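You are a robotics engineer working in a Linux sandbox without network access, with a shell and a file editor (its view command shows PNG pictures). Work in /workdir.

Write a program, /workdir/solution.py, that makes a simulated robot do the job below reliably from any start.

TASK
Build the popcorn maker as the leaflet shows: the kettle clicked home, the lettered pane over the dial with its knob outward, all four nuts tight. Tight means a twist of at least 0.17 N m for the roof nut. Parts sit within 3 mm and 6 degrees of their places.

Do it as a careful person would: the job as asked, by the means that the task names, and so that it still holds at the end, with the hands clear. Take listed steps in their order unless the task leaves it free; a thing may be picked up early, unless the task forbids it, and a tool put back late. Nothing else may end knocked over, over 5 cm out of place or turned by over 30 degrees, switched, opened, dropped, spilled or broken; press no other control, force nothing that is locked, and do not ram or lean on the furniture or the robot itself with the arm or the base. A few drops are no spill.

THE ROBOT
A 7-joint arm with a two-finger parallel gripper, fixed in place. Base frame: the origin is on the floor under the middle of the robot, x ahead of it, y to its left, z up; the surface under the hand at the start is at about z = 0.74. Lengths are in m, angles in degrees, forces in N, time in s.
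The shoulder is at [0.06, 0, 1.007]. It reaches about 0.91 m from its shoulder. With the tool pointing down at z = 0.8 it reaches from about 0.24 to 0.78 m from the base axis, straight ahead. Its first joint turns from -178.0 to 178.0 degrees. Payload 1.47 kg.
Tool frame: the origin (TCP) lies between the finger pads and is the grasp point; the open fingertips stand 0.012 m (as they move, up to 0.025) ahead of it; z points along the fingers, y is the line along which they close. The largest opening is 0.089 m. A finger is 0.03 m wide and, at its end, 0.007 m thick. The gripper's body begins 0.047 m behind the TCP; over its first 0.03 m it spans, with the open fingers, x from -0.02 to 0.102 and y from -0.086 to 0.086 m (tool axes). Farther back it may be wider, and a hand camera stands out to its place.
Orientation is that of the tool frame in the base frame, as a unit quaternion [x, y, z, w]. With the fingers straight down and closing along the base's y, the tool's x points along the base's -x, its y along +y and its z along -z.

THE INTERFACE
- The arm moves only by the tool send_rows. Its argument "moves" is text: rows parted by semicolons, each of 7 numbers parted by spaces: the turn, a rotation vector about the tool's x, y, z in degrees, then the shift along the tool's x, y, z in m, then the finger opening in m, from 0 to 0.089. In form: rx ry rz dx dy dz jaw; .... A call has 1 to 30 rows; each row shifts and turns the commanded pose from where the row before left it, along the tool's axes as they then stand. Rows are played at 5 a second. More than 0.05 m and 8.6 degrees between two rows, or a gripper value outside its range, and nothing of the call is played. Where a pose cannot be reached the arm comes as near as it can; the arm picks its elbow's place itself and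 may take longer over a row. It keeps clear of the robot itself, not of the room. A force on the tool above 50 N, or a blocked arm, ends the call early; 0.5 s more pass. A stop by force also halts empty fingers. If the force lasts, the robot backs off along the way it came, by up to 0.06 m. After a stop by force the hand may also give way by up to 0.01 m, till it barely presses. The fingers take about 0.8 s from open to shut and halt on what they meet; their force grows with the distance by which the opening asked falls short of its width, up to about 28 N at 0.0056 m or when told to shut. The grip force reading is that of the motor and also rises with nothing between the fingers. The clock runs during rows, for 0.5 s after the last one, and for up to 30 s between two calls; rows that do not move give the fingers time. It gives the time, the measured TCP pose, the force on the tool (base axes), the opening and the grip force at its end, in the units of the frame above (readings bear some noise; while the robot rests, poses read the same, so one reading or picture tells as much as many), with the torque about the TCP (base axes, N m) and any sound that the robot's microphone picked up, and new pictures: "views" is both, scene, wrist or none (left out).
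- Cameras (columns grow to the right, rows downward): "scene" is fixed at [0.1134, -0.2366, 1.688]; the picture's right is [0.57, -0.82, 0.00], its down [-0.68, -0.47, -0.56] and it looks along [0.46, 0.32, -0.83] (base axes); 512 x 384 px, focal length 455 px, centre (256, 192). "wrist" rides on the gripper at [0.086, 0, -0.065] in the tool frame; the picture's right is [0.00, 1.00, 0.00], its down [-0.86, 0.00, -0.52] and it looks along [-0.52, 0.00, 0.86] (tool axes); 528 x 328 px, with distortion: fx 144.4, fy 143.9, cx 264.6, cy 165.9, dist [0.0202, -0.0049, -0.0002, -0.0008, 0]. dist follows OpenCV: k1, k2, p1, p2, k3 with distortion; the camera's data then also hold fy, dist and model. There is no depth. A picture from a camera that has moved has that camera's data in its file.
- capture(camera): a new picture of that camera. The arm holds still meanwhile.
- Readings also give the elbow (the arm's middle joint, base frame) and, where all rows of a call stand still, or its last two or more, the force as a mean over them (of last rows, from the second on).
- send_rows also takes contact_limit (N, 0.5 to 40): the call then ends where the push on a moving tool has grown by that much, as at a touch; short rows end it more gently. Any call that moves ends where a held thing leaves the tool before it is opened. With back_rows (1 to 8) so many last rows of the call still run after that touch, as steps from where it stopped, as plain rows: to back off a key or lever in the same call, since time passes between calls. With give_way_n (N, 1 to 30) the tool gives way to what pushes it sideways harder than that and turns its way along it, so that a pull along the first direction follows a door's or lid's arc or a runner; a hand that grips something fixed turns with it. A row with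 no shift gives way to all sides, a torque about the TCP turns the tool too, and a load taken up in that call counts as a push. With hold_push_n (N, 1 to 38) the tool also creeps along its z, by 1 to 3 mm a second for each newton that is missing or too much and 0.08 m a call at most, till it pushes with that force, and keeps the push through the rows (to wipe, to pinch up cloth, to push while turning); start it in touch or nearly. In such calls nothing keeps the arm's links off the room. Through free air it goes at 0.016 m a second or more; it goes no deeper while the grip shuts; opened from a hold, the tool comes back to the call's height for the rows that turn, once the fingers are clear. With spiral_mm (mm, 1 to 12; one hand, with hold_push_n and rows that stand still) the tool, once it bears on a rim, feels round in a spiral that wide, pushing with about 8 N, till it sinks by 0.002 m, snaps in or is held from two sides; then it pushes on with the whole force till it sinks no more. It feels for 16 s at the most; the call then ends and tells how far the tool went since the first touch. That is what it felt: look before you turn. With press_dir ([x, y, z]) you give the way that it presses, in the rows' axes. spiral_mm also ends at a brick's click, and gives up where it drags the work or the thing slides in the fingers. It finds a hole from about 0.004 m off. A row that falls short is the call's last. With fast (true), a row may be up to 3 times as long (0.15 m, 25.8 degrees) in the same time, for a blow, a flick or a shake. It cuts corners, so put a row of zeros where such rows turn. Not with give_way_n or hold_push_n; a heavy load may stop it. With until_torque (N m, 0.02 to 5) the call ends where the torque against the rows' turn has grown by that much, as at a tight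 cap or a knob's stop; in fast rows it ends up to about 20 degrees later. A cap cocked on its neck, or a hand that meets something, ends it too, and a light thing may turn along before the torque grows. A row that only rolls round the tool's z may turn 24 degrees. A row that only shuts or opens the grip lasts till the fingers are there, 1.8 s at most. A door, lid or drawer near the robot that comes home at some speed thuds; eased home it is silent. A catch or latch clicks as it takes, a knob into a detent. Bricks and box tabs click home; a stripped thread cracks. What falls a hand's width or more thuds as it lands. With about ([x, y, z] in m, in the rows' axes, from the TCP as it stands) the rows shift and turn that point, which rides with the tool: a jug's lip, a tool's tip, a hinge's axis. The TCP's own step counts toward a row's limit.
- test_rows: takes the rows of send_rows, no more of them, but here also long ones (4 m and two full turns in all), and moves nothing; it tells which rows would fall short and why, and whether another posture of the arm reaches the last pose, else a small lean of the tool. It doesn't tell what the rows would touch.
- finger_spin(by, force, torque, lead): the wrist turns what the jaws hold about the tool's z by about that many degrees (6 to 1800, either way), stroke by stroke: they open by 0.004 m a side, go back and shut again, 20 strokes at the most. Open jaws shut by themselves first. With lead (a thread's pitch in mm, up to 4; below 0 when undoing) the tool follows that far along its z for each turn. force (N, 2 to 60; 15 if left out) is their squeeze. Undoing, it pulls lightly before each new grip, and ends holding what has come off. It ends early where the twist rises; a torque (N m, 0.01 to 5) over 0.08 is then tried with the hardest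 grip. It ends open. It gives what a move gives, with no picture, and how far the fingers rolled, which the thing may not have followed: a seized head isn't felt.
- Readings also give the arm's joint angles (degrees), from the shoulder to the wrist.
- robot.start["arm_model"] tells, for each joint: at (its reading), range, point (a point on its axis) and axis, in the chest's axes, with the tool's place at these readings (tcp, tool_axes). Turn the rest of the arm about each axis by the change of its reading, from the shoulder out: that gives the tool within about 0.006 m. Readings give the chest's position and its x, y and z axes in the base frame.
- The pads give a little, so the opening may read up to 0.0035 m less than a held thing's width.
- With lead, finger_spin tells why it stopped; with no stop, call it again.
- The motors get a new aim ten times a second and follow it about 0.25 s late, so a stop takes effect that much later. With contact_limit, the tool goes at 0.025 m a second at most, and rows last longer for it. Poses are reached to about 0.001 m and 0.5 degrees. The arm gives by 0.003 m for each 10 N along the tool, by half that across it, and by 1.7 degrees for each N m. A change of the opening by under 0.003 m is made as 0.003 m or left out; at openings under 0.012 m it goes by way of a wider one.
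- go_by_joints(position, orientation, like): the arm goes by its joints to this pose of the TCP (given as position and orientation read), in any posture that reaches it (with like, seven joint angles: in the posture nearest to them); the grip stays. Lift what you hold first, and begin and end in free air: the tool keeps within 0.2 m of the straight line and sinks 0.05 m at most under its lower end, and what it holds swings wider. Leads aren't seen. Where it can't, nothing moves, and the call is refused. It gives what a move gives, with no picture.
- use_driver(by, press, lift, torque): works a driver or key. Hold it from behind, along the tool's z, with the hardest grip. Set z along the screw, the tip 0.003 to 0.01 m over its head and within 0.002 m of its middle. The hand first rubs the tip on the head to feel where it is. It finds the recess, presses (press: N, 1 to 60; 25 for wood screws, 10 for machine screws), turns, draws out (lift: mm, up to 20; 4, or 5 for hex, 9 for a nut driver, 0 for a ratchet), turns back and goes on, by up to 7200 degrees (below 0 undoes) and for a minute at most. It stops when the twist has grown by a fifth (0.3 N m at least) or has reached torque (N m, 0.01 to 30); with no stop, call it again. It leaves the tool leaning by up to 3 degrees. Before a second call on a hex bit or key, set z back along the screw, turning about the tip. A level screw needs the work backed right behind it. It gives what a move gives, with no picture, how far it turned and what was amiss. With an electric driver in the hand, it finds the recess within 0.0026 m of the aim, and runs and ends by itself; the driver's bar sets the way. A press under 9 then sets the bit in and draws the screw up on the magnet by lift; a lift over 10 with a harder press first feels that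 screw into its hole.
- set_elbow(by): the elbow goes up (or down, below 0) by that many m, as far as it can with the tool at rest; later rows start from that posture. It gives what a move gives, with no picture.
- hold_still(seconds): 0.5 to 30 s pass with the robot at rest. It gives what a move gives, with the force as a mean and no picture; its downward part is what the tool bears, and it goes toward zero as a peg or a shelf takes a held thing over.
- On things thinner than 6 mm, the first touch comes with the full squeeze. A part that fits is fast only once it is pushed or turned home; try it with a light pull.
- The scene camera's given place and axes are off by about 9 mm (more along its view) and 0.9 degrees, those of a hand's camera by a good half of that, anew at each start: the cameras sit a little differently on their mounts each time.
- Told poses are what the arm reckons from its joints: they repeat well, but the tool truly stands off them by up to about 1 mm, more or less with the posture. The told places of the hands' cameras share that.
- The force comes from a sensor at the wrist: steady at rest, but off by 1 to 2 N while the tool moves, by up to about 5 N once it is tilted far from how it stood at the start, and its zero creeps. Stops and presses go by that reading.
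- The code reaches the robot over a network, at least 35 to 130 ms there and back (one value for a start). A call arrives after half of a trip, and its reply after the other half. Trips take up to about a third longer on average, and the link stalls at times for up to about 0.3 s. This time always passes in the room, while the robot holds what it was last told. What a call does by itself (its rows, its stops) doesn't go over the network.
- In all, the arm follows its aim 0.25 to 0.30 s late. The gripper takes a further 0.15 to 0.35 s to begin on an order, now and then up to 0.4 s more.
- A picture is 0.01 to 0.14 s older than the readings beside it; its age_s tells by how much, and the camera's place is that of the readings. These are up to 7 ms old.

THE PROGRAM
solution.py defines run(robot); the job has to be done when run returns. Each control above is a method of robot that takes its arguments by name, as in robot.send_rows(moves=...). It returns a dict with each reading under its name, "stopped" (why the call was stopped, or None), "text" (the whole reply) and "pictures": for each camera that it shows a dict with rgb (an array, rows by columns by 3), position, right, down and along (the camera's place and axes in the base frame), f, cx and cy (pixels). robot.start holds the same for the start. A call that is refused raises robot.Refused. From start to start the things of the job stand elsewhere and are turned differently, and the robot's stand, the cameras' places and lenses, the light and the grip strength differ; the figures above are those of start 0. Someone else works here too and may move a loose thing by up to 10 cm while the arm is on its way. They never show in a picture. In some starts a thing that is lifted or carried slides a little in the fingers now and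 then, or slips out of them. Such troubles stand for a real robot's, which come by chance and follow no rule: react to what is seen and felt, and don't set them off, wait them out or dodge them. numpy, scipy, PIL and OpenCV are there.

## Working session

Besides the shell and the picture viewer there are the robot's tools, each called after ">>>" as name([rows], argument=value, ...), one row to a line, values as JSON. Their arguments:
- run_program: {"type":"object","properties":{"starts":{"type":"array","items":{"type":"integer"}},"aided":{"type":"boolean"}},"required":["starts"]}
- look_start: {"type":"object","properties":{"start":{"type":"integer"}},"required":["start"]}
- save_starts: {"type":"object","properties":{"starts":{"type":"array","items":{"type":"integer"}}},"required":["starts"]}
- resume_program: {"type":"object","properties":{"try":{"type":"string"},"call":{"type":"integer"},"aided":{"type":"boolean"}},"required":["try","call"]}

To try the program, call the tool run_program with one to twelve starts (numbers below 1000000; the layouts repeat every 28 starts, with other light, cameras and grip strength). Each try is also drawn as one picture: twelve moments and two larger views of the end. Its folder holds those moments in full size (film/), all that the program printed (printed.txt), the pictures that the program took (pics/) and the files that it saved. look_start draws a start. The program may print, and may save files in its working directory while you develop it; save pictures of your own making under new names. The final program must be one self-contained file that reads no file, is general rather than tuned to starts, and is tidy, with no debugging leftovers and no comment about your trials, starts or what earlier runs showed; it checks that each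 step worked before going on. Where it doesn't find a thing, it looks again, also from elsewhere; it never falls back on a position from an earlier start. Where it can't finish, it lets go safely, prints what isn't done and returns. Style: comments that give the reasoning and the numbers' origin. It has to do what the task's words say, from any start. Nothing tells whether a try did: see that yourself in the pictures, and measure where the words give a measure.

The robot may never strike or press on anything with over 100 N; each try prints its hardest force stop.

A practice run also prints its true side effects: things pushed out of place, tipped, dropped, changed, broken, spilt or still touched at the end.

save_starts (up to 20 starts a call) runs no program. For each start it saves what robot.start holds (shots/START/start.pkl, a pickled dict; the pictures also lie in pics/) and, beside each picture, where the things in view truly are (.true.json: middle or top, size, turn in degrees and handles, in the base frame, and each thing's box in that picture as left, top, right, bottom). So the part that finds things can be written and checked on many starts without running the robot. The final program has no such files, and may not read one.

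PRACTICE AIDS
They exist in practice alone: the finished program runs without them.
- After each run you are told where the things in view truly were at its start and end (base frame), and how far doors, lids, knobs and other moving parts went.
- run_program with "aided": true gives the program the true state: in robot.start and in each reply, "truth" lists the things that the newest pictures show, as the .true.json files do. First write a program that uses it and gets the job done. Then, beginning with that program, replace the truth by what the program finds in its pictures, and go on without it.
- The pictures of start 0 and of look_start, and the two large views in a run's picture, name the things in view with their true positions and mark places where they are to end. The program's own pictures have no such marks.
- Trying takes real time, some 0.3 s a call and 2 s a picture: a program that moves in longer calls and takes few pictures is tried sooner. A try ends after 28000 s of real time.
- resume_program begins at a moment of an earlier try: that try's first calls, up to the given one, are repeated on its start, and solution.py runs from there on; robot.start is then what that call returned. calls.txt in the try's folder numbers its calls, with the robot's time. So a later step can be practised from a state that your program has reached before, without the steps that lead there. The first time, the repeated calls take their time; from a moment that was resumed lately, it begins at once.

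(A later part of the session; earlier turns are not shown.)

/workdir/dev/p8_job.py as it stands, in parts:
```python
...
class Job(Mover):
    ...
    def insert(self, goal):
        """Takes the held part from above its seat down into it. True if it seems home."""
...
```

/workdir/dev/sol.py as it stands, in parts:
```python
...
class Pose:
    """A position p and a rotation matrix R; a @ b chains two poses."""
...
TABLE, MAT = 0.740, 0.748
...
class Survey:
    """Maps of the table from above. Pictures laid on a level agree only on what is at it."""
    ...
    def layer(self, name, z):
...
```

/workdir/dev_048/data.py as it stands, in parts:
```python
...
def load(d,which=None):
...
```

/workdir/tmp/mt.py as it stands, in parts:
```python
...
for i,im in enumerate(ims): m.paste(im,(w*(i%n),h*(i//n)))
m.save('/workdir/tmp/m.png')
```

>>> run_program(starts=[236,237,238,239,240,241,242,243,244,245,246,247], aided=true)

```text
start 236: the program ran to its end; ended at 3169 s after 1241 calls; force stops 0; side effects: none; picture: runs/049_start236/film.png
truly, at the start (base frame, m): popcorn maker base middle [0.664, 0.058, 0.839], turned -90.0 degrees; popcorn catcher middle [0.633, 0.271, 0.76], turned -114.0 degrees; kernel stirrer middle [0.528, -0.029, 0.764], turned -21.0 degrees; kettle lid middle [0.589, -0.149, 0.759], turned -137.0 degrees; corner post middle [0.52, 0.442, 0.81], turned -90.0 degrees; corner post middle [0.521, 0.372, 0.81], turned -90.0 degrees; corner post middle [0.521, 0.302, 0.81], turned -90.0 degrees; corner post middle [0.522, 0.232, 0.81], turned -90.0 degrees; side pane middle [0.728, -0.262, 0.807], turned -90.0 degrees; side pane middle [0.663, -0.262, 0.807], turned -90.0 degrees; side pane middle [0.598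, -0.263, 0.807], turned -90.0 degrees; hatch pane middle [0.527, -0.263, 0.807], turned -90.0 degrees; popcorn maker roof middle [0.676, 0.446, 0.767], turned -175.0 degrees; popping kettle middle [0.744, -0.155, 0.772], turned -72.0 degrees; roof nut middle [0.39, 0.075, 0.749], turned -139.0 degrees; roof nut middle [0.532, 0.152, 0.757], turned -176.0 degrees
truly, at the end (base frame, m): popcorn maker base middle [0.624, 0.054, 0.839], turned -89.0 degrees; popcorn catcher middle [0.629, 0.054, 0.81], turned -179.0 degrees; kernel stirrer middle [0.441, -0.37, 0.756], turned -61.0 degrees; kettle lid middle [0.589, -0.149, 0.759], turned -137.0 degrees; corner post middle [0.694, -0.01, 0.856], turned 179.0 degrees; corner post middle [0.563, 0.118, 0.856], turned -89.0 degrees; corner post middle [0.564, -0.012, 0.856], turned -91.0 degrees; corner post middle [0.693, 0.12, 0.856], turned -90.0 degrees; side pane middle [0.678, -0.088, 0.749], turned 1.0 degrees; side pane middle [0.628, 0.119, 0.857], turned 0.0 degrees; hatch pane middle [0.558, 0.053, 0.857], turned -89.0 degrees; popcorn maker roof middle [0.629, 0.054, 0.937], turned -179.0 degrees; popping kettle middle [0.728, 0.235, 0.776], turned -18.0 degrees; roof nut middle [0.693, 0.12, 0.932], turned 166.0 degrees; roof nut middle [0.563, 0.118, 0.932], turned -112.0 degrees; roof nut middle [0.564, -0.012, 0.932], turned 10.0 degrees
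GAVE UP kettle
GAVE UP side pane

start 237: the program ran to its end; ended at 2660 s after 1068 calls; force stops 0; side effects: none; picture: runs/049_start237/film.png
truly, at the start (base frame, m): popcorn maker base middle [0.664, 0.04, 0.839], turned -90.0 degrees; popcorn catcher middle [0.653, 0.204, 0.76], turned -165.0 degrees; kernel stirrer middle [0.527, -0.096, 0.764], turned 105.0 degrees; kettle lid middle [0.618, -0.125, 0.759], turned -90.0 degrees; corner post middle [0.523, 0.425, 0.81], turned -90.0 degrees; corner post middle [0.523, 0.355, 0.81], turned -90.0 degrees; corner post middle [0.523, 0.285, 0.81], turned -90.0 degrees; corner post middle [0.523, 0.215, 0.81], turned -90.0 degrees; side pane middle [0.726, -0.28, 0.807], turned -90.0 degrees; side pane middle [0.661, -0.28, 0.807], turned -90.0 degrees; side pane middle [0.596, -0.28, 0.807], turned -90.0 degrees; hatch pane middle [0.525, -0.28, 0.807], turned -90.0 degrees; popcorn maker roof middle [0.648, 0.384, 0.767], turned 87.0 degrees; popping kettle middle [0.728, -0.113, 0.772], turned 5.0 degrees; roof nut middle [0.448, -0.102, 0.749], turned -168.0 degrees; roof nut middle [0.46, 0.221, 0.752], turned 84.0 degrees
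truly, at the end (base frame, m): popcorn maker base middle [0.624, 0.036, 0.839], turned -91.0 degrees; popcorn catcher middle [0.628, 0.037, 0.81], turned 180.0 degrees; corner post middle [0.694, 0.101, 0.856], turned 88.0 degrees; corner post middle [0.564, 0.102, 0.856], turned -89.0 degrees; corner post middle [0.563, -0.028, 0.856], turned -92.0 degrees; corner post middle [0.693, -0.029, 0.856], turned -92.0 degrees; side pane middle [0.628, -0.029, 0.857], turned 0.0 degrees; side pane middle [0.776, -0.13, 0.748], turned -134.0 degrees; side pane middle [0.629, 0.102, 0.857], turned 0.0 degrees; hatch pane middle [0.558, 0.037, 0.857], turned -91.0 degrees; popcorn maker roof middle [0.629, 0.037, 0.937], turned 90.0 degrees; roof nut middle [0.564, 0.102, 0.932], turned 147.0 degrees; roof nut middle [0.693, -0.029, 0.932], turned -171.0 degrees; roof nut middle [0.694, 0.101, 0.932], turned 41.0 degrees; roof nut middle [0.563, -0.028, 0.932], turned -154.0 degrees; popcorn maker board middle [0.623, 0.04, 0.756], turned -90.0 degrees
GAVE UP side pane

start 238: the program ran to its end; ended at 2708 s after 1055 calls; force stops 0; side effects: none; picture: runs/049_start238/film.png
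truly, at the start (base frame, m): popcorn maker base middle [0.664, -0.06, 0.839], turned -90.0 degrees; popcorn catcher middle [0.678, 0.11, 0.76], turned -90.0 degrees; kernel stirrer middle [0.517, -0.192, 0.764], turned 12.0 degrees; kettle lid middle [0.602, -0.203, 0.759], turned -127.0 degrees; corner post middle [0.523, 0.325, 0.81], turned -90.0 degrees; corner post middle [0.523, 0.255, 0.81], turned -90.0 degrees; corner post middle [0.523, 0.185, 0.81], turned -90.0 degrees; corner post middle [0.523, 0.115, 0.81], turned -90.0 degrees; side pane middle [0.726, -0.38, 0.807], turned -90.0 degrees; side pane middle [0.661, -0.38, 0.807], turned -90.0 degrees; side pane middle [0.596, -0.38, 0.807], turned -90.0 degrees; hatch pane middle [0.525, -0.38, 0.807], turned -90.0 degrees; popcorn maker roof middle [0.655, 0.317, 0.767], turned 69.0 degrees; popping kettle middle [0.719, -0.271, 0.772], turned 120.0 degrees; roof nut middle [0.347, 0.032, 0.749], turned -50.0 degrees; roof nut middle [0.4, -0.118, 0.749], turned 76.0 degrees
truly, at the end (base frame, m): popcorn maker base middle [0.623, -0.056, 0.839], turned -90.0 degrees; popcorn catcher middle [0.628, -0.056, 0.81], turned -91.0 degrees; kernel stirrer middle [0.503, -0.209, 0.755], turned -30.0 degrees; corner post middle [0.563, 0.01, 0.856], turned -89.0 degrees; corner post middle [0.562, -0.12, 0.856], turned -89.0 degrees; corner post middle [0.692, -0.121, 0.856], turned -88.0 degrees; corner post middle [0.693, 0.009, 0.856], turned -90.0 degrees; side pane middle [0.628, 0.009, 0.857], turned -1.0 degrees; side pane middle [0.692, -0.056, 0.857], turned -91.0 degrees; hatch pane middle [0.473, -0.216, 0.753], turned -27.0 degrees; popcorn maker roof middle [0.628, -0.056, 0.937],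 turned -1.0 degrees; roof nut middle [0.692, -0.121, 0.932], turned -78.0 degrees; roof nut middle [0.562, -0.12, 0.932], turned 50.0 degrees; roof nut middle [0.693, 0.009, 0.932], turned 112.0 degrees; roof nut middle [0.563, 0.01, 0.932], turned 100.0 degrees; popcorn maker board middle [0.623, -0.06, 0.756], turned -90.0 degrees
GAVE UP stirrer
GAVE UP lettered pane

start 239: the program ran to its end; ended at 2762 s after 1050 calls; force stops 0; side effects: none; picture: runs/049_start239/film.png
truly, at the start (base frame, m): popcorn maker base middle [0.664, 0.04, 0.839], turned -90.0 degrees; popcorn catcher middle [0.678, 0.21, 0.76], turned -90.0 degrees; kernel stirrer middle [0.437, -0.201, 0.756], turned -148.0 degrees; kettle lid middle [0.667, -0.112, 0.759], turned -176.0 degrees; corner post middle [0.523, 0.425, 0.81], turned -90.0 degrees; corner post middle [0.523, 0.355, 0.81], turned -90.0 degrees; corner post middle [0.523, 0.285, 0.81], turned -90.0 degrees; corner post middle [0.523, 0.215, 0.81], turned -90.0 degrees; side pane middle [0.726, -0.28, 0.807], turned -90.0 degrees; side pane middle [0.661, -0.28, 0.807], turned -90.0 degrees; side pane middle [0.596, -0.28, 0.807], turned -90.0 degrees; hatch pane middle [0.525, -0.28, 0.807], turned -90.0 degrees; popcorn maker roof middle [0.66, 0.457, 0.767], turned -90.0 degrees; popping kettle middle [0.75, -0.093, 0.772], turned 148.0 degrees; roof nut middle [0.418, -0.08, 0.749], turned 173.0 degrees; roof nut middle [0.372, 0.234, 0.749], turned 92.0 degrees
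truly, at the end (base frame, m): popcorn maker base middle [0.623, 0.039, 0.839], turned -89.0 degrees; popcorn catcher middle [0.627, 0.038, 0.81], turned -90.0 degrees; corner post middle [0.691, 0.105, 0.856], turned 91.0 degrees; corner post middle [0.562, 0.103, 0.856], turned -88.0 degrees; corner post middle [0.563, -0.027, 0.856], turned -91.0 degrees; corner post middle [0.693, -0.025, 0.856], turned -89.0 degrees; side pane middle [0.661, -0.224, 0.823], turned -85.0 degrees; side pane middle [0.659, -0.28, 0.807], turned -90.0 degrees; side pane middle [0.594, -0.28, 0.807], turned -90.0 degrees; hatch pane middle [0.557, 0.038, 0.857], turned -89.0 degrees; popcorn maker roof middle [0.628, 0.038, 0.937], turned -89.0 degrees; popping kettle middle [0.627, 0.039, 0.85], turned 172.0 degrees; roof nut middle [0.691, 0.105, 0.932], turned 177.0 degrees; roof nut middle [0.561, 0.103, 0.932], turned -159.0 degrees; roof nut middle [0.693, -0.025, 0.932], turned -15.0 degrees; roof nut middle [0.563, -0.027, 0.932], turned -102.0 degrees
GAVE UP side pane

start 240: the program ran to its end; ended at 1249 s after 691 calls; force stops 0; side effects: none; picture: runs/049_start240/film.png
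truly, at the start (base frame, m): popcorn maker base middle [0.664, 0.09, 0.839], turned -90.0 degrees; popcorn catcher middle [0.613, 0.268, 0.76], turned -14.0 degrees; kernel stirrer middle [0.453, 0.227, 0.756], turned 160.0 degrees; kettle lid middle [0.781, -0.232, 0.756], turned 8.0 degrees; corner post middle [0.523, 0.475, 0.81], turned -90.0 degrees; corner post middle [0.523, 0.405, 0.81], turned -90.0 degrees; corner post middle [0.523, 0.335, 0.81], turned -90.0 degrees; corner post middle [0.523, 0.265, 0.81], turned -90.0 degrees; side pane middle [0.726, -0.23, 0.807], turned -90.0 degrees; side pane middle [0.661, -0.23, 0.807], turned -90.0 degrees; side pane middle [0.596, -0.23, 0.807], turned -90.0 degrees; hatch pane middle [0.525, -0.23, 0.807], turned -90.0 degrees; popcorn maker roof middle [0.667, 0.452, 0.767], turned -12.0 degrees; popping kettle middle [0.714, -0.115, 0.772], turned -119.0 degrees; roof nut middle [0.418, 0.119, 0.749], turned -168.0 degrees; roof nut middle [0.463, 0.273, 0.749], turned 163.0 degrees
truly, at the end (base frame, m): popcorn maker base middle [0.624, 0.084, 0.839], turned -90.0 degrees; popcorn catcher middle [0.628, 0.084, 0.81], turned -1.0 degrees; kettle lid middle [0.628, 0.084, 0.88], turned 17.0 degrees; corner post middle [0.693, 0.019, 0.856], turned -180.0 degrees; corner post middle [0.563, 0.149, 0.856], turned -91.0 degrees; corner post middle [0.562, 0.019, 0.856], turned -90.0 degrees; corner post middle [0.693, 0.149, 0.856], turned -93.0 degrees; side pane middle [0.628, 0.019, 0.857], turned 0.0 degrees; side pane middle [0.628, 0.149, 0.857], turned 0.0 degrees; side pane middle [0.692, 0.083, 0.857], turned 90.0 degrees; hatch pane middle [0.487, 0.204, 0.755], turned 30.0 degrees; popcorn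 maker roof middle [0.667, 0.452, 0.767], turned -12.0 degrees; popping kettle middle [0.628, 0.084, 0.85], turned -180.0 degrees; roof nut middle [0.411, 0.118, 0.749], turned -133.0 degrees; roof nut middle [0.462, 0.274, 0.749], turned 163.0 degrees; roof nut middle [0.34, -0.061, 0.749], turned 81.0 degrees
GAVE UP lettered pane
aim))
    ~~~~~~~~~~~^^^^^^^^^^^^^^^^^^^^^^^^^^^^^^^^^^^^^^^^^
  File "solution.py", line 298, in go
    raise Failed("the arm does not reach a pose")
<run_path>.Failed: the arm does not reach a pose

start 241: the program ran to its end; ended at 3949 s after 1682 calls; force stops 0; side effects: none; picture: runs/049_start241/film.png
truly, at the start (base frame, m): popcorn maker base middle [0.553, 0.045, 0.839], turned -11.0 degrees; popcorn catcher middle [0.678, 0.21, 0.76], turned -90.0 degrees; kernel stirrer middle [0.512, -0.091, 0.764], turned -156.0 degrees; kettle lid middle [0.6, -0.126, 0.759], turned -107.0 degrees; corner post middle [0.523, 0.425, 0.81], turned -90.0 degrees; corner post middle [0.523, 0.355, 0.81], turned -90.0 degrees; corner post middle [0.523, 0.285, 0.81], turned -90.0 degrees; corner post middle [0.523, 0.215, 0.81], turned -90.0 degrees; side pane middle [0.726, -0.28, 0.807], turned -90.0 degrees; side pane middle [0.661, -0.28, 0.807], turned -90.0 degrees; side pane middle [0.596, -0.28, 0.807], turned -90.0 degrees; hatch pane middle [0.525, -0.28, 0.807], turned -90.0 degrees; popcorn maker roof middle [0.668, 0.375, 0.767], turned -90.0 degrees; popping kettle middle [0.728, -0.154, 0.772], turned 45.0 degrees; roof nut middle [0.377, 0.471, 0.749], turned -1.0 degrees; roof nut middle [0.36, -0.041, 0.749], turned 99.0 degrees
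truly, at the end (base frame, m): popcorn maker base middle [0.553, 0.045, 0.839], turned -11.0 degrees; popcorn catcher middle [0.554, 0.048, 0.81], turned -101.0 degrees; corner post middle [0.606, -0.027, 0.856], turned -102.0 degrees; corner post middle [0.502, 0.124, 0.856], turned -102.0 degrees; corner post middle [0.63, 0.1, 0.856], turned -10.0 degrees; corner post middle [0.478, -0.003, 0.856], turned -101.0 degrees; side pane middle [0.631, -0.342, 0.765], turned -89.0 degrees; side pane middle [0.49, 0.06, 0.857], turned 79.0 degrees; side pane middle [0.567, 0.111, 0.857], turned -11.0 degrees; hatch pane middle [0.541, -0.021, 0.857], turned -10.0 degrees; popcorn maker roof middle [0.554, 0.048, 0.937], turned -101.0 degrees; popping kettle middle [0.554, 0.049, 0.85], turned 94.0 degrees; roof nut middle [0.502, 0.125, 0.932], turned -71.0 degrees; roof nut middle [0.606, -0.027, 0.932], turned -84.0 degrees; roof nut middle [0.63, 0.1, 0.932], turned 130.0 degrees; roof nut middle [0.478, -0.003, 0.932], turned 157.0 degrees
GAVE UP side pane

start 242: the program ran to its end; ended at 840 s after 416 calls; force stops 0; side effects: none; picture: runs/049_start242/film.png
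truly, at the start (base frame, m): popcorn maker base middle [0.642, 0.082, 0.839], turned -116.0 degrees; popcorn catcher middle [0.667, 0.267, 0.76], turned 101.0 degrees; kernel stirrer middle [0.413, 0.126, 0.756], turned -177.0 degrees; kettle lid middle [0.573, -0.083, 0.759], turned -64.0 degrees; corner post middle [0.523, 0.475, 0.81], turned -90.0 degrees; corner post middle [0.523, 0.405, 0.81], turned -90.0 degrees; corner post middle [0.523, 0.335, 0.81], turned -90.0 degrees; corner post middle [0.523, 0.265, 0.81], turned -90.0 degrees; side pane middle [0.726, -0.23, 0.807], turned -90.0 degrees; side pane middle [0.661, -0.23, 0.807], turned -90.0 degrees; side pane middle [0.596, -0.23, 0.807], turned -90.0 degrees; hatch pane middle [0.525, -0.23, 0.807], turned -90.0 degrees; popcorn maker roof middle [0.649, 0.487, 0.767], turned 165.0 degrees; popping kettle middle [0.74, -0.09, 0.772], turned 19.0 degrees; roof nut middle [0.408, 0.07, 0.749], turned 86.0 degrees; roof nut middle [0.447, -0.075, 0.749], turned 97.0 degrees
truly, at the end (base frame, m): popcorn maker base middle [0.642, 0.081, 0.839], turned -116.0 degrees; popcorn catcher middle [0.646, 0.08, 0.81], turned 64.0 degrees; kettle lid middle [0.646, 0.08, 0.88], turned -46.0 degrees; corner post middle [0.523, 0.475, 0.81], turned -90.0 degrees; corner post middle [0.523, 0.405, 0.81], turned -90.0 degrees; corner post middle [0.523, 0.335, 0.81], turned -90.0 degrees; corner post middle [0.523, 0.265, 0.81], turned -90.0 degrees; side pane middle [0.726, -0.23, 0.807], turned -90.0 degrees; side pane middle [0.661, -0.23, 0.807], turned -90.0 degrees; side pane middle [0.596, -0.23, 0.807], turned -90.0 degrees; hatch pane middle [0.524, -0.23, 0.807], turned -90.0 degrees; popcorn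 maker roof middle [0.649, 0.487, 0.767], turned 165.0 degrees; popping kettle middle [0.646, 0.08, 0.85], turned 33.0 degrees; roof nut middle [0.408, 0.07, 0.749], turned 86.0 degrees; roof nut middle [0.447, -0.075, 0.749], turned 97.0 degrees; roof nut middle [0.464, 0.251, 0.749], turned 39.0 degrees
GAVE UP post

start 243: the program ran to its end; ended at 2011 s after 972 calls; force stops 0; side effects: none; picture: runs/049_start243/film.png
truly, at the start (base frame, m): popcorn maker base middle [0.664, 0.04, 0.839], turned -90.0 degrees; popcorn catcher middle [0.678, 0.21, 0.76], turned -90.0 degrees; kernel stirrer middle [0.401, -0.041, 0.756], turned -86.0 degrees; kettle lid middle [0.569, -0.14, 0.759], turned 57.0 degrees; corner post middle [0.523, 0.425, 0.81], turned -90.0 degrees; corner post middle [0.523, 0.355, 0.81], turned -90.0 degrees; corner post middle [0.523, 0.285, 0.81], turned -90.0 degrees; corner post middle [0.523, 0.215, 0.81], turned -90.0 degrees; side pane middle [0.726, -0.28, 0.807], turned -90.0 degrees; side pane middle [0.661, -0.28, 0.807], turned -90.0 degrees; side pane middle [0.596, -0.28, 0.807], turned -90.0 degrees; hatch pane middle [0.525, -0.28, 0.807], turned -90.0 degrees; popcorn maker roof middle [0.668, 0.375, 0.767], turned -90.0 degrees; popping kettle middle [0.784, -0.135, 0.768], turned -152.0 degrees; roof nut middle [0.464, 0.222, 0.749], turned 116.0 degrees; roof nut middle [0.484, 0.1, 0.757], turned 155.0 degrees
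truly, at the end (base frame, m): popcorn maker base middle [0.623, 0.035, 0.839], turned -91.0 degrees; popcorn catcher middle [0.627, 0.035, 0.81], turned -91.0 degrees; kettle lid middle [0.626, 0.035, 0.88], turned 56.0 degrees; corner post middle [0.563, 0.101, 0.856], turned -89.0 degrees; corner post middle [0.561, -0.029, 0.856], turned -94.0 degrees; corner post middle [0.691, -0.031, 0.856], turned -91.0 degrees; corner post middle [0.693, 0.099, 0.856], turned -91.0 degrees; side pane middle [0.627, -0.031, 0.857], turned -1.0 degrees; side pane middle [0.475, 0.127, 0.749], turned 64.0 degrees; side pane middle [0.629, 0.1, 0.857], turned -1.0 degrees; hatch pane middle [0.556, 0.036, 0.857], turned -91.0 degrees; popcorn maker roof middle [0.63, 0.247, 0.769], turned 97.0 degrees; popping kettle middle [0.627, 0.035, 0.85], turned 176.0 degrees; roof nut middle [0.464, 0.222, 0.749], turned 116.0 degrees; roof nut middle [0.379, 0.189, 0.749], turned 170.0 degrees; roof nut middle [0.469, -0.21, 0.749], turned -146.0 degrees
GAVE UP side pane
GAVE UP roof

start 244: the program ran to its end; ended at 2696 s after 1175 calls; force stops 0; side effects: none; picture: runs/049_start244/film.png
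truly, at the start (base frame, m): popcorn maker base middle [0.582, 0.111, 0.839], turned -178.0 degrees; popcorn catcher middle [0.644, 0.313, 0.76], turned -122.0 degrees; kernel stirrer middle [0.426, -0.128, 0.756], turned 165.0 degrees; kettle lid middle [0.569, -0.069, 0.759], turned -2.0 degrees; corner post middle [0.523, 0.475, 0.81], turned -90.0 degrees; corner post middle [0.523, 0.405, 0.81], turned -90.0 degrees; corner post middle [0.523, 0.335, 0.81], turned -90.0 degrees; corner post middle [0.523, 0.265, 0.81], turned -90.0 degrees; side pane middle [0.726, -0.23, 0.807], turned -90.0 degrees; side pane middle [0.661, -0.23, 0.807], turned -90.0 degrees; side pane middle [0.596, -0.23, 0.807], turned -90.0 degrees; hatch pane middle [0.525, -0.23, 0.807], turned -90.0 degrees; popcorn maker roof middle [0.659, 0.505, 0.767], turned -165.0 degrees; popping kettle middle [0.78, -0.103, 0.768], turned 100.0 degrees; roof nut middle [0.4, 0.092, 0.749], turned 49.0 degrees; roof nut middle [0.498, -0.089, 0.757], turned -108.0 degrees
truly, at the end (base frame, m): popcorn maker base middle [0.579, 0.108, 0.839], turned 179.0 degrees; popcorn catcher middle [0.58, 0.104, 0.81], turned 179.0 degrees; kernel stirrer middle [0.528, 0.025, 0.814], turned -157.0 degrees; kettle lid middle [0.579, 0.104, 0.88], turned 58.0 degrees; corner post middle [0.56, 0.555, 0.763], turned -165.0 degrees; corner post middle [0.644, 0.039, 0.856], turned -90.0 degrees; corner post middle [0.515, 0.17, 0.856], turned -91.0 degrees; corner post middle [0.513, 0.04, 0.856], turned -90.0 degrees; side pane middle [0.724, -0.229, 0.807], turned -90.0 degrees; side pane middle [0.659, -0.229, 0.807], turned -90.0 degrees; side pane middle [0.594, -0.23, 0.807], turned -90.0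 degrees; hatch pane middle [0.523, -0.23, 0.807], turned -90.0 degrees; popcorn maker roof middle [0.659, 0.506, 0.767], turned -165.0 degrees; popping kettle middle [0.579, 0.104, 0.85], turned 89.0 degrees; roof nut middle [0.4, 0.092, 0.749], turned 49.0 degrees; roof nut middle [0.498, -0.089, 0.757], turned -108.0 degrees
GAVE UP stirrer
GAVE UP post

start 245: the program ran to its end; ended at 1153 s after 660 calls; force stops 0; side effects: none; picture: runs/049_start245/film.png
truly, at the start (base frame, m): popcorn maker base middle [0.664, -0.06, 0.839], turned -90.0 degrees; popcorn catcher middle [0.678, 0.11, 0.76], turned -90.0 degrees; kernel stirrer middle [0.521, 0.052, 0.764], turned -130.0 degrees; kettle lid middle [0.604, -0.222, 0.759], turned 180.0 degrees; corner post middle [0.523, 0.325, 0.81], turned -90.0 degrees; corner post middle [0.523, 0.255, 0.81], turned -90.0 degrees; corner post middle [0.523, 0.185, 0.81], turned -90.0 degrees; corner post middle [0.523, 0.115, 0.81], turned -90.0 degrees; side pane middle [0.726, -0.38, 0.807], turned -90.0 degrees; side pane middle [0.661, -0.38, 0.807], turned -90.0 degrees; side pane middle [0.596, -0.38, 0.807], turned -90.0 degrees; hatch pane middle [0.525, -0.38, 0.807], turned -90.0 degrees; popcorn maker roof middle [0.668, 0.275, 0.767], turned -90.0 degrees; popping kettle middle [0.729, -0.201, 0.772], turned 96.0 degrees; roof nut middle [0.372, -0.026, 0.749], turned 140.0 degrees; roof nut middle [0.468, 0.243, 0.749], turned 44.0 degrees
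truly, at the end (base frame, m): popcorn maker base middle [0.622, -0.059, 0.839], turned -90.0 degrees; popcorn catcher middle [0.626, -0.059, 0.81], turned -92.0 degrees; kettle lid middle [0.626, -0.058, 0.88], turned -153.0 degrees; corner post middle [0.561, 0.006, 0.856], turned -92.0 degrees; corner post middle [0.561, -0.124, 0.856], turned -90.0 degrees; corner post middle [0.691, -0.124, 0.856], turned -90.0 degrees; corner post middle [0.691, 0.006, 0.856], turned -89.0 degrees; side pane middle [0.763, -0.385, 0.759], turned 165.0 degrees; side pane middle [0.626, 0.005, 0.857], turned 0.0 degrees; side pane middle [0.625, -0.124, 0.857], turned 0.0 degrees; hatch pane middle [0.522, -0.38, 0.807], turned -90.0 degrees; popcorn maker roof middle [0.668, 0.275, 0.767], turned -90.0 degrees; popping kettle middle [0.626, -0.059, 0.85], turned 110.0 degrees; roof nut middle [0.372, -0.026, 0.749], turned 140.0 degrees; roof nut middle [0.468, 0.243, 0.749], turned 44.0 degrees; roof nut middle [0.419, -0.45, 0.749], turned 180.0 degrees
GAVE UP side pane
aim))
    ~~~~~~~~~~~^^^^^^^^^^^^^^^^^^^^^^^^^^^^^^^^^^^^^^^^^
  File "solution.py", line 298, in go
    raise Failed("the arm does not reach a pose")
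<run_path>.Failed: the arm does not reach a pose

start 246: the program ran to its end; ended at 1415 s after 741 calls; force stops 0; side effects: none; picture: runs/049_start246/film.png
truly, at the start (base frame, m): popcorn maker base middle [0.664, 0.04, 0.839], turned -90.0 degrees; popcorn catcher middle [0.678, 0.21, 0.76], turned -90.0 degrees; kernel stirrer middle [0.449, -0.28, 0.756], turned -15.0 degrees; kettle lid middle [0.588, -0.159, 0.759], turned 1.0 degrees; corner post middle [0.523, 0.425, 0.81], turned -90.0 degrees; corner post middle [0.523, 0.355, 0.81], turned -90.0 degrees; corner post middle [0.523, 0.285, 0.81], turned -90.0 degrees; corner post middle [0.523, 0.215, 0.81], turned -90.0 degrees; side pane middle [0.726, -0.28, 0.807], turned -90.0 degrees; side pane middle [0.661, -0.28, 0.807], turned -90.0 degrees; side pane middle [0.596, -0.28, 0.807], turned -90.0 degrees; hatch pane middle [0.525, -0.28, 0.807], turned -90.0 degrees; popcorn maker roof middle [0.668, 0.375, 0.767], turned -90.0 degrees; popping kettle middle [0.735, -0.128, 0.772], turned 0.0 degrees; roof nut middle [0.337, 0.193, 0.749], turned -150.0 degrees; roof nut middle [0.529, -0.099, 0.757], turned 66.0 degrees
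truly, at the end (base frame, m): popcorn maker base middle [0.624, 0.037, 0.839], turned -90.0 degrees; popcorn catcher middle [0.628, 0.038, 0.81], turned -91.0 degrees; kernel stirrer middle [0.449, -0.28, 0.756], turned -15.0 degrees; kettle lid middle [0.588, -0.159, 0.759], turned 1.0 degrees; corner post middle [0.563, 0.102, 0.856], turned -91.0 degrees; corner post middle [0.563, -0.027, 0.856], turned -88.0 degrees; corner post middle [0.694, -0.027, 0.856], turned -91.0 degrees; corner post middle [0.693, 0.102, 0.856], turned -90.0 degrees; side pane middle [0.634, -0.086, 0.778], turned -4.0 degrees; side pane middle [0.629, -0.028, 0.857], turned 0.0 degrees; side pane middle [0.629, 0.102, 0.857], turned 0.0 degrees; hatch pane middle [0.522, -0.28, 0.807], turned -90.0 degrees; popcorn maker roof middle [0.668, 0.375, 0.767], turned -90.0 degrees; popping kettle middle [0.604, 0.062, 0.838], turned 41.0 degrees; roof nut middle [0.337, 0.193, 0.749], turned -150.0 degrees; roof nut middle [0.381, -0.189, 0.749], turned 110.0 degrees
GAVE UP kettle
GAVE UP side pane
aim))
    ~~~~~~~~~~~^^^^^^^^^^^^^^^^^^^^^^^^^^^^^^^^^^^^^^^^^
  File "solution.py", line 298, in go
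    raise Failed("the arm does not reach a pose")
<run_path>.Failed: the arm does not reach a pose

start 247: the program ran to its end; ended at 2325 s after 939 calls; force stops 0; side effects: none; picture: runs/049_start247/film.png
truly, at the start (base frame, m): popcorn maker base middle [0.671, 0.032, 0.839], turned -176.0 degrees; popcorn catcher middle [0.678, 0.21, 0.76], turned -90.0 degrees; kernel stirrer middle [0.514, -0.1, 0.764], turned 160.0 degrees; kettle lid middle [0.618, -0.143, 0.759], turned -21.0 degrees; corner post middle [0.523, 0.425, 0.81], turned -90.0 degrees; corner post middle [0.523, 0.355, 0.81], turned -90.0 degrees; corner post middle [0.523, 0.285, 0.81], turned -90.0 degrees; corner post middle [0.523, 0.215, 0.81], turned -90.0 degrees; side pane middle [0.726, -0.28, 0.807], turned -90.0 degrees; side pane middle [0.661, -0.28, 0.807], turned -90.0 degrees; side pane middle [0.596, -0.28, 0.807], turned -90.0 degrees; hatch pane middle [0.525, -0.28, 0.807], turned -90.0 degrees; popcorn maker roof middle [0.663, 0.409, 0.767], turned -168.0 degrees; popping kettle middle [0.712, -0.166, 0.772], turned 164.0 degrees; roof nut middle [0.463, 0.211, 0.752], turned 88.0 degrees; roof nut middle [0.436, 0.055, 0.749], turned 97.0 degrees
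truly, at the end (base frame, m): popcorn maker base middle [0.63, 0.029, 0.839], turned -176.0 degrees; popcorn catcher middle [0.63, 0.026, 0.81], turned -86.0 degrees; corner post middle [0.561, 0.086, 0.856], turned -85.0 degrees; corner post middle [0.57, -0.044, 0.856], turned -86.0 degrees; corner post middle [0.7, -0.034, 0.856], turned -87.0 degrees; corner post middle [0.691, 0.095, 0.856], turned -86.0 degrees; side pane middle [0.636, -0.04, 0.857], turned 4.0 degrees; side pane middle [0.565, 0.02, 0.857], turned -86.0 degrees; side pane middle [0.696, 0.031, 0.857], turned -86.0 degrees; hatch pane middle [0.626, 0.097, 0.857], turned -176.0 degrees; popcorn maker roof middle [0.631, 0.026, 0.937], turned -176.0 degrees; popping kettle middle [0.63, 0.026, 0.85], turned 94.0 degrees; roof nut middle [0.69, 0.095, 0.932], turned -166.0 degrees; roof nut middle [0.7, -0.034, 0.932], turned -32.0 degrees; roof nut middle [0.561, 0.085, 0.932], turned -110.0 degrees; roof nut middle [0.57, -0.044, 0.932], turned 44.0 degrees
```

```bash
cd /workdir; for s in 236 237 238 239 240 241 242 243 244 245 246 247; do echo "== $s"; grep -h "DROP\|MISHAP\|GAVE UP\|TRUTH" runs/049_start$s/log.txt | grep -v "staged drop" | sed -E "s/\[([0-9]+)s c([0-9]+) p([0-9]+)\]/c\2p\3/; s/yaw [-0-9.]+ tilt [0-9.]+>.*//; s/MISHAP /!/; s/the //g; s/0\./\./g" | awk '{ if ($2=="TRUTH") next; k=$0; sub(/^[^ ]* /,"",k); if (k==last) {n++} else { if (n) printf " x%d", n+1; printf "%s%s", (($2=="DROP")?"\n ":" | "), $0; n=0}; last=k } END {print ""}' | cut -c1-420; done
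```

```text
== 236
 | c45p19 !a part slipped out of fingers | c62p23 !fingers missed nut | c171p56 !catcher has slid too far in fingers
 c231p69 DROP kettle 13 17 <.6244 .0535 1.0054  | c269p83 !no kettle was found x4 | c404p137 GAVE UP kettle
 c424p142 DROP post 10 14 <.5480 .1960 1.0835 
 c648p187 DROP side pane 7 18 <.6465 -.1663 1.0816  | c745p212 !side pane cannot be taken so that it fits x5 | c858p256 GAVE UP side pane
 c977p280 DROP nut 6 15 <.4513 -.1930 1.0200 
 c1172p326 DROP nut 4 14 <.3897 .0740 .9843 
== 237

 c175p51 DROP stirrer 2 11 <.5269 -.0957 .9321 
 c258p68 DROP post 6 14 <.5305 .3425 1.0825 
 c582p141 DROP side pane 9 18 <.6392 -.1185 1.0822  | c674p166 !side pane cannot be taken so that it fits x5 | c787p210 GAVE UP side pane
 c971p246 DROP nut 2 13 <.4484 -.1015 .9116 
 c1025p257 DROP nut 3 13 <.4411 .1267 .9484 
== 238

 c143p39 DROP stirrer 1 11 <.5175 -.1919 .8955  | c190p56 !hand cannot get at stirrer x4 | c307p98 GAVE UP stirrer
 c627p144 DROP lettered pane 9 14 <.5478 -.1761 1.0812  | c654p154 !lettered pane cannot be taken so that it fits x4 | c762p196 GAVE UP lettered pane
 c782p201 DROP roof 3 16 <.6547 .3171 .9701 
 c956p241 DROP nut 4 11 <.4000 -.1184 .9834 
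 c1014p252 DROP nut 1 16 <.3475 .0319 .8756 
== 239

 c104p33 DROP kettle 2 12 <.7420 -.0925 .9347 
 c268p78 DROP post 3 14 <.5235 .4246 1.0473 
 c522p136 DROP side pane 6 19 <.6700 -.2251 1.0806  | c583p155 !fingers missed side pane x4 | c703p194 GAVE UP side pane
 c809p215 DROP nut 1 13 <.4634 -.0703 .8759 
 c900p232 DROP nut 6 13 <.4037 .2113 1.0207 
== 240

 c80p30 DROP catcher 5 12 <.6398 .2673 .9884 
 c573p122 DROP lettered pane 10 14 <.5530 .0058 1.0807  | c671p159 !arm does not reach a pose x4 | c686p159 GAVE UP lettered pane
== 241
 | c36p17 !nut is no longer where it was
 c163p51 DROP stirrer 8 15 <.5329 -.0213 1.0031 
 c425p110 DROP post 0 11 <.5234 .2150 .9418 
 c485p120 DROP side pane 10 17 <.6173 -.0569 1.0824  | c613p140 !side pane does not go into a rack | c761p167 !fingers met something on their way to side pane | c945p196 !side pane does not go into a rack | c1090p219 !fingers missed side pane x3 | c1276p272 !side pane cannot be taken so that it fits x3 | c1342p298 GAVE UP side pane
 c1529p334 DROP nut 3 13 <.3858 .0871 .9480 
 c1585p345 DROP nut 7 13 <.4430 -.0368 1.0208 
== 242

 c78p25 DROP kettle 1 13 <.7400 -.0906 .8989  | c209p57 !no post was found x5 | c410p137 GAVE UP post
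== 243
 | c47p21 !nut is no longer where it was
 c227p69 DROP stirrer 5 13 <.4394 -.0291 1.0019 
 c518p124 DROP side pane 12 18 <.6347 -.0265 1.0820  | c612p149 !side pane cannot be taken so that it fits x5 | c729p193 GAVE UP side pane
 c818p211 DROP roof 9 14 <.6396 .1605 1.0090  | c849p222 !no roof was found x4 | c966p270 GAVE UP roof
== 244
 | c109p36 !kettle is no longer where it was
 c179p55 DROP stirrer 10 16 <.5294 .0283 1.0035  | c242p78 !no stirrer was found x4 | c553p198 GAVE UP stirrer | c606p209 !a part slipped out of fingers x2 | c820p264 !post does not go home x2 | c1053p333 !post cannot be taken so that it fits x5 | c1169p377 GAVE UP post
== 245

 c196p54 DROP lid 4 11 <.6046 -.2226 .9926 
 c311p82 DROP post 3 15 <.5232 .2551 1.0475 
 c436p106 DROP side pane 11 19 <.6458 -.1581 1.0839  | c635p158 !arm does not reach a pose x5 | c655p158 GAVE UP side pane
== 246

 c147p42 DROP kettle 9 13 <.6282 .0373 1.0063  | c178p53 !no kettle was found x4 | c295p101 GAVE UP kettle
 c455p132 DROP side pane 13 18 <.6388 -.0855 1.0814  | c716p188 !arm does not reach a pose x5 | c736p188 GAVE UP side pane
== 247

 c164p45 DROP stirrer 1 11 <.5143 -.1002 .8953 
 c431p91 DROP side pane 0 13 <.6535 -.2801 .9271 
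 c590p116 DROP roof 5 15 <.6503 .3606 1.0072 
 c699p147 DROP nut 2 12 <.5601 .2496 .9164 
 c755p158 DROP nut 5 11 <.4366 .0554 1.0204 
```

```bash
cd /workdir && grep -n "post\|cand\|cal \|leaflet" runs/049_start242/log.txt | grep -v "cand \(nut\|roof\|catcher\|rack\|kettle\|lid\|base\)" | cut -c1-200 | sed -n 1,60p
```

```text
1:[0s c0 p0] plan of drops [('kettle', 1), ('post', np.int64(3)), ('side pane', 1), ('nut', np.int64(1)), ('nut', np.int64(4))]
5:[41s c27 p13] cal <0.6466 0.0797 0.7990 yaw 63.9 tilt 0.0> [-0.0005 -0.0022  0.0008  0.0603  0.3115 -0.196 ] 0.9893
7:[43s c29 p14]   leaflet 0.8460 0.0815 0.5815
26:[43s c29 p14]    cand post [0.524  0.3295] 0.8100
27:[43s c29 p14]    cand post [0.526  0.4735] 0.6500
28:[43s c29 p14]    cand post [0.522  0.2655] 0.6400
29:[43s c29 p14]    cand post [0.524  0.4055] 0.4100
30:[43s c29 p14]    cand post [0.424  0.1175] 0.3400
31:[43s c29 p14]    cand post [0.532  0.3075] 0.3300
32:[43s c29 p14]    cand post [0.474  0.5615] 0.2900
33:[43s c29 p14]    cand post [0.542  0.3495] 0.2800
34:[43s c29 p14]    cand post [0.452  0.2015] 0.2800
35:[43s c29 p14]    cand post [0.536  0.2375] 0.2800
46:[43s c29 p14] found post <0.5236 0.3310 0.7400 yaw -3.1 tilt 0.0> 0.5200
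47:[43s c29 p14] found post <0.5247 0.4761 0.7400 yaw -2.9 tilt 0.0> 0.4800
48:[43s c29 p14] found post <0.5240 0.2665 0.7400 yaw 0.1 tilt 0.0> 0.4600
49:[43s c29 p14] found post <0.5241 0.4039 0.7400 yaw -3.2 tilt 0.0> 0.4400
197:[308s c176 p43] === done 4 post
199:[318s c183 p46] inspect post <0.5242 0.4757 0.7400 yaw 7.5 tilt 0.0> 0.3100 [-0.4 -0.3  0. ]
210:[342s c202 p54]    cand post [0.524  0.3375] 0.6400
211:[342s c202 p54]    cand post [0.526  0.3975] 0.5300
212:[342s c202 p54]    cand post [0.528  0.4735] 0.5000
213:[342s c202 p54]    cand post [0.524  0.2615] 0.4700
214:[342s c202 p54]    cand post [ 0.464  -0.0465] 0.3200
215:[342s c202 p54]    cand post [0.454  0.2055] 0.2600
216:[342s c202 p54]    cand post [0.426  0.1195] 0.2500
217:[342s c202 p54]    cand post [0.52   0.2895] 0.2300
218:[342s c202 p54]    cand post [0.522  0.4515] 0.2100
219:[342s c202 p54]    cand post [0.474  0.2535] 0.2100
230:[342s c202 p54] found post <0.5244 0.4740 0.7400 yaw -2.2 tilt 0.0> 0.4300
231:[342s c202 p54] found post <0.5238 0.4018 0.7400 yaw -2.8 tilt 0.0> 0.4300
232:[342s c202 p54] found post <0.5247 0.3367 0.7400 yaw -2.6 tilt 0.0> 0.4100
233:[342s c202 p54] found post <0.5244 0.2651 0.7400 yaw -1.2 tilt 0.0> 0.3800
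276:[380s c209 p57] inspect post <0.5245 0.4694 0.7400 yaw -3.0 tilt 0.0> 0.3100 [ 0.1 -4.6  0. ]
277:[380s c209 p57] MISHAP no post was found
280:[394s c219 p60] inspect post <0.5241 0.3999 0.7400 yaw -3.0 tilt 0.0> 0.3300 [ 0.4 -1.9  0. ]
291:[417s c238 p68]    cand post [0.526  0.4715] 0.8400
292:[417s c238 p68]    cand post [0.522  0.2715] 0.6400
293:[417s c238 p68]    cand post [0.526  0.4035] 0.5100
294:[417s c238 p68]    cand post [0.524  0.3335] 0.4100
295:[417s c238 p68]    cand post [0.458  0.1575] 0.3700
296:[417s c238 p68]    cand post [0.486  0.5155] 0.3200
297:[417s c238 p68]    cand post [0.426  0.1175] 0.3100
298:[417s c238 p68]    cand post [0.436  0.0915] 0.3000
299:[417s c238 p68]    cand post [0.526  0.2495] 0.2900
300:[417s c238 p68]    cand post [ 0.462  -0.0845] 0.2900
311:[417s c238 p68] found post <0.5245 0.2682 0.7400 yaw 1.9 tilt 0.0> 0.5200
312:[417s c238 p68] found post <0.5247 0.4775 0.7400 yaw -1.2 tilt 0.0> 0.4700
313:[417s c238 p68] found post <0.5244 0.4055 0.7400 yaw -2.1 tilt 0.0> 0.4700
314:[417s c238 p68] found post <0.5243 0.3330 0.7400 yaw -3.5 tilt 0.0> 0.4400
357:[455s c245 p71] inspect post <0.5250 0.4772 0.7400 yaw -0.0 tilt 0.0> 0.3200 [ 0.3 -0.3  0. ]
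358:[455s c245 p71] MISHAP no post was found
370:[481s c267 p79]    cand post [0.526  0.4735] 0.6800
371:[481s c267 p79]    cand post [0.524  0.3255] 0.6800
372:[481s c267 p79]    cand post [0.524  0.2695] 0.5600
373:[481s c267 p79]    cand post [0.522  0.4035] 0.4100
374:[481s c267 p79]    cand post [0.458  0.1755] 0.3400
375:[481s c267 p79]    cand post [0.524  0.3475] 0.3300
376:[481s c267 p79]    cand post [ 0.464  -0.0645] 0.3200
377:[481s c267 p79]    cand post [0.426  0.1175] 0.3100
```

```bash
cd /workdir && sed -n 2,9p runs/049_start242/log.txt | cut -c1-200; python3 - <<'EOF'
import pickle,glob,sys
sys.path.insert(0,'dev')
from data import *
for s in range(236,248):
    f=sorted(glob.glob(f'runs/049_start{s}/ck_*'))[0]; d=pickle.load(open(f,'rb')); print(s,Pose(*d['floor']))
V=load('049_start242',range(1,9))
S=Survey(V); m=S.layer('mat',MAT)
cv2.imwrite('tmp/m.png',np.vstack([(m[::-1,::-1]*255).astype(np.uint8)[...,None].repeat(3,2), cv2.resize(V[1].rgb[...,::-1].astype(np.uint8),(m.shape[1],404))]))
EOF
```

```text
[4s c1 p0] go_by_joints {'position': [0.46, 0.2, 1.0707], 'orientation': [0.9961946980917454, 0.0, 0.08715574274765815, 0.0], 'like': [26.56505117707799, -10.0, 0.0, 120.0, 0.0, 68.23630750912818, 30.
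[21s c17 p8]    cand base [0.646 0.08 ] 0.6600
[21s c17 p8]    rec [('bas', 0.79, 0, 64), ('bas', 0.79, 0, 64)]
[41s c27 p13] cal <0.6466 0.0797 0.7990 yaw 63.9 tilt 0.0> [-0.0005 -0.0022  0.0008  0.0603  0.3115 -0.196 ] 0.9893
[43s c29 p14]   dial [1.   0.   1.   0.94]
[43s c29 p14]   leaflet 0.8460 0.0815 0.5815
[43s c29 p14]    cand roof [0.65   0.4855] 0.5800
[43s c29 p14]    cand roof [0.64   0.4455] 0.1100
236 <0.6229 0.0569 0.7480 yaw 0.4 tilt 0.0>
237 <0.6234 0.0417 0.7480 yaw 0.2 tilt 0.0>
238 <0.6234 -0.0592 0.7480 yaw -0.5 tilt 0.0>
239 <0.6238 0.0406 0.7480 yaw -0.1 tilt 0.0>
240 <0.6228 0.0894 0.7480 yaw 0.1 tilt 0.0>
241 <0.6233 0.0404 0.7480 yaw 0.1 tilt 0.0>
242 <0.6980 0.0895 0.7480 yaw -0.4 tilt 0.0>
243 <0.6241 0.0402 0.7480 yaw 0.2 tilt 0.0>
244 <0.6226 0.0909 0.7480 yaw 0.4 tilt 0.0>
245 <0.6229 -0.0607 0.7480 yaw -0.1 tilt 0.0>
246 <0.6231 0.0396 0.7480 yaw -0.2 tilt 0.0>
247 <0.6234 0.0409 0.7480 yaw 0.1 tilt 0.0>
```

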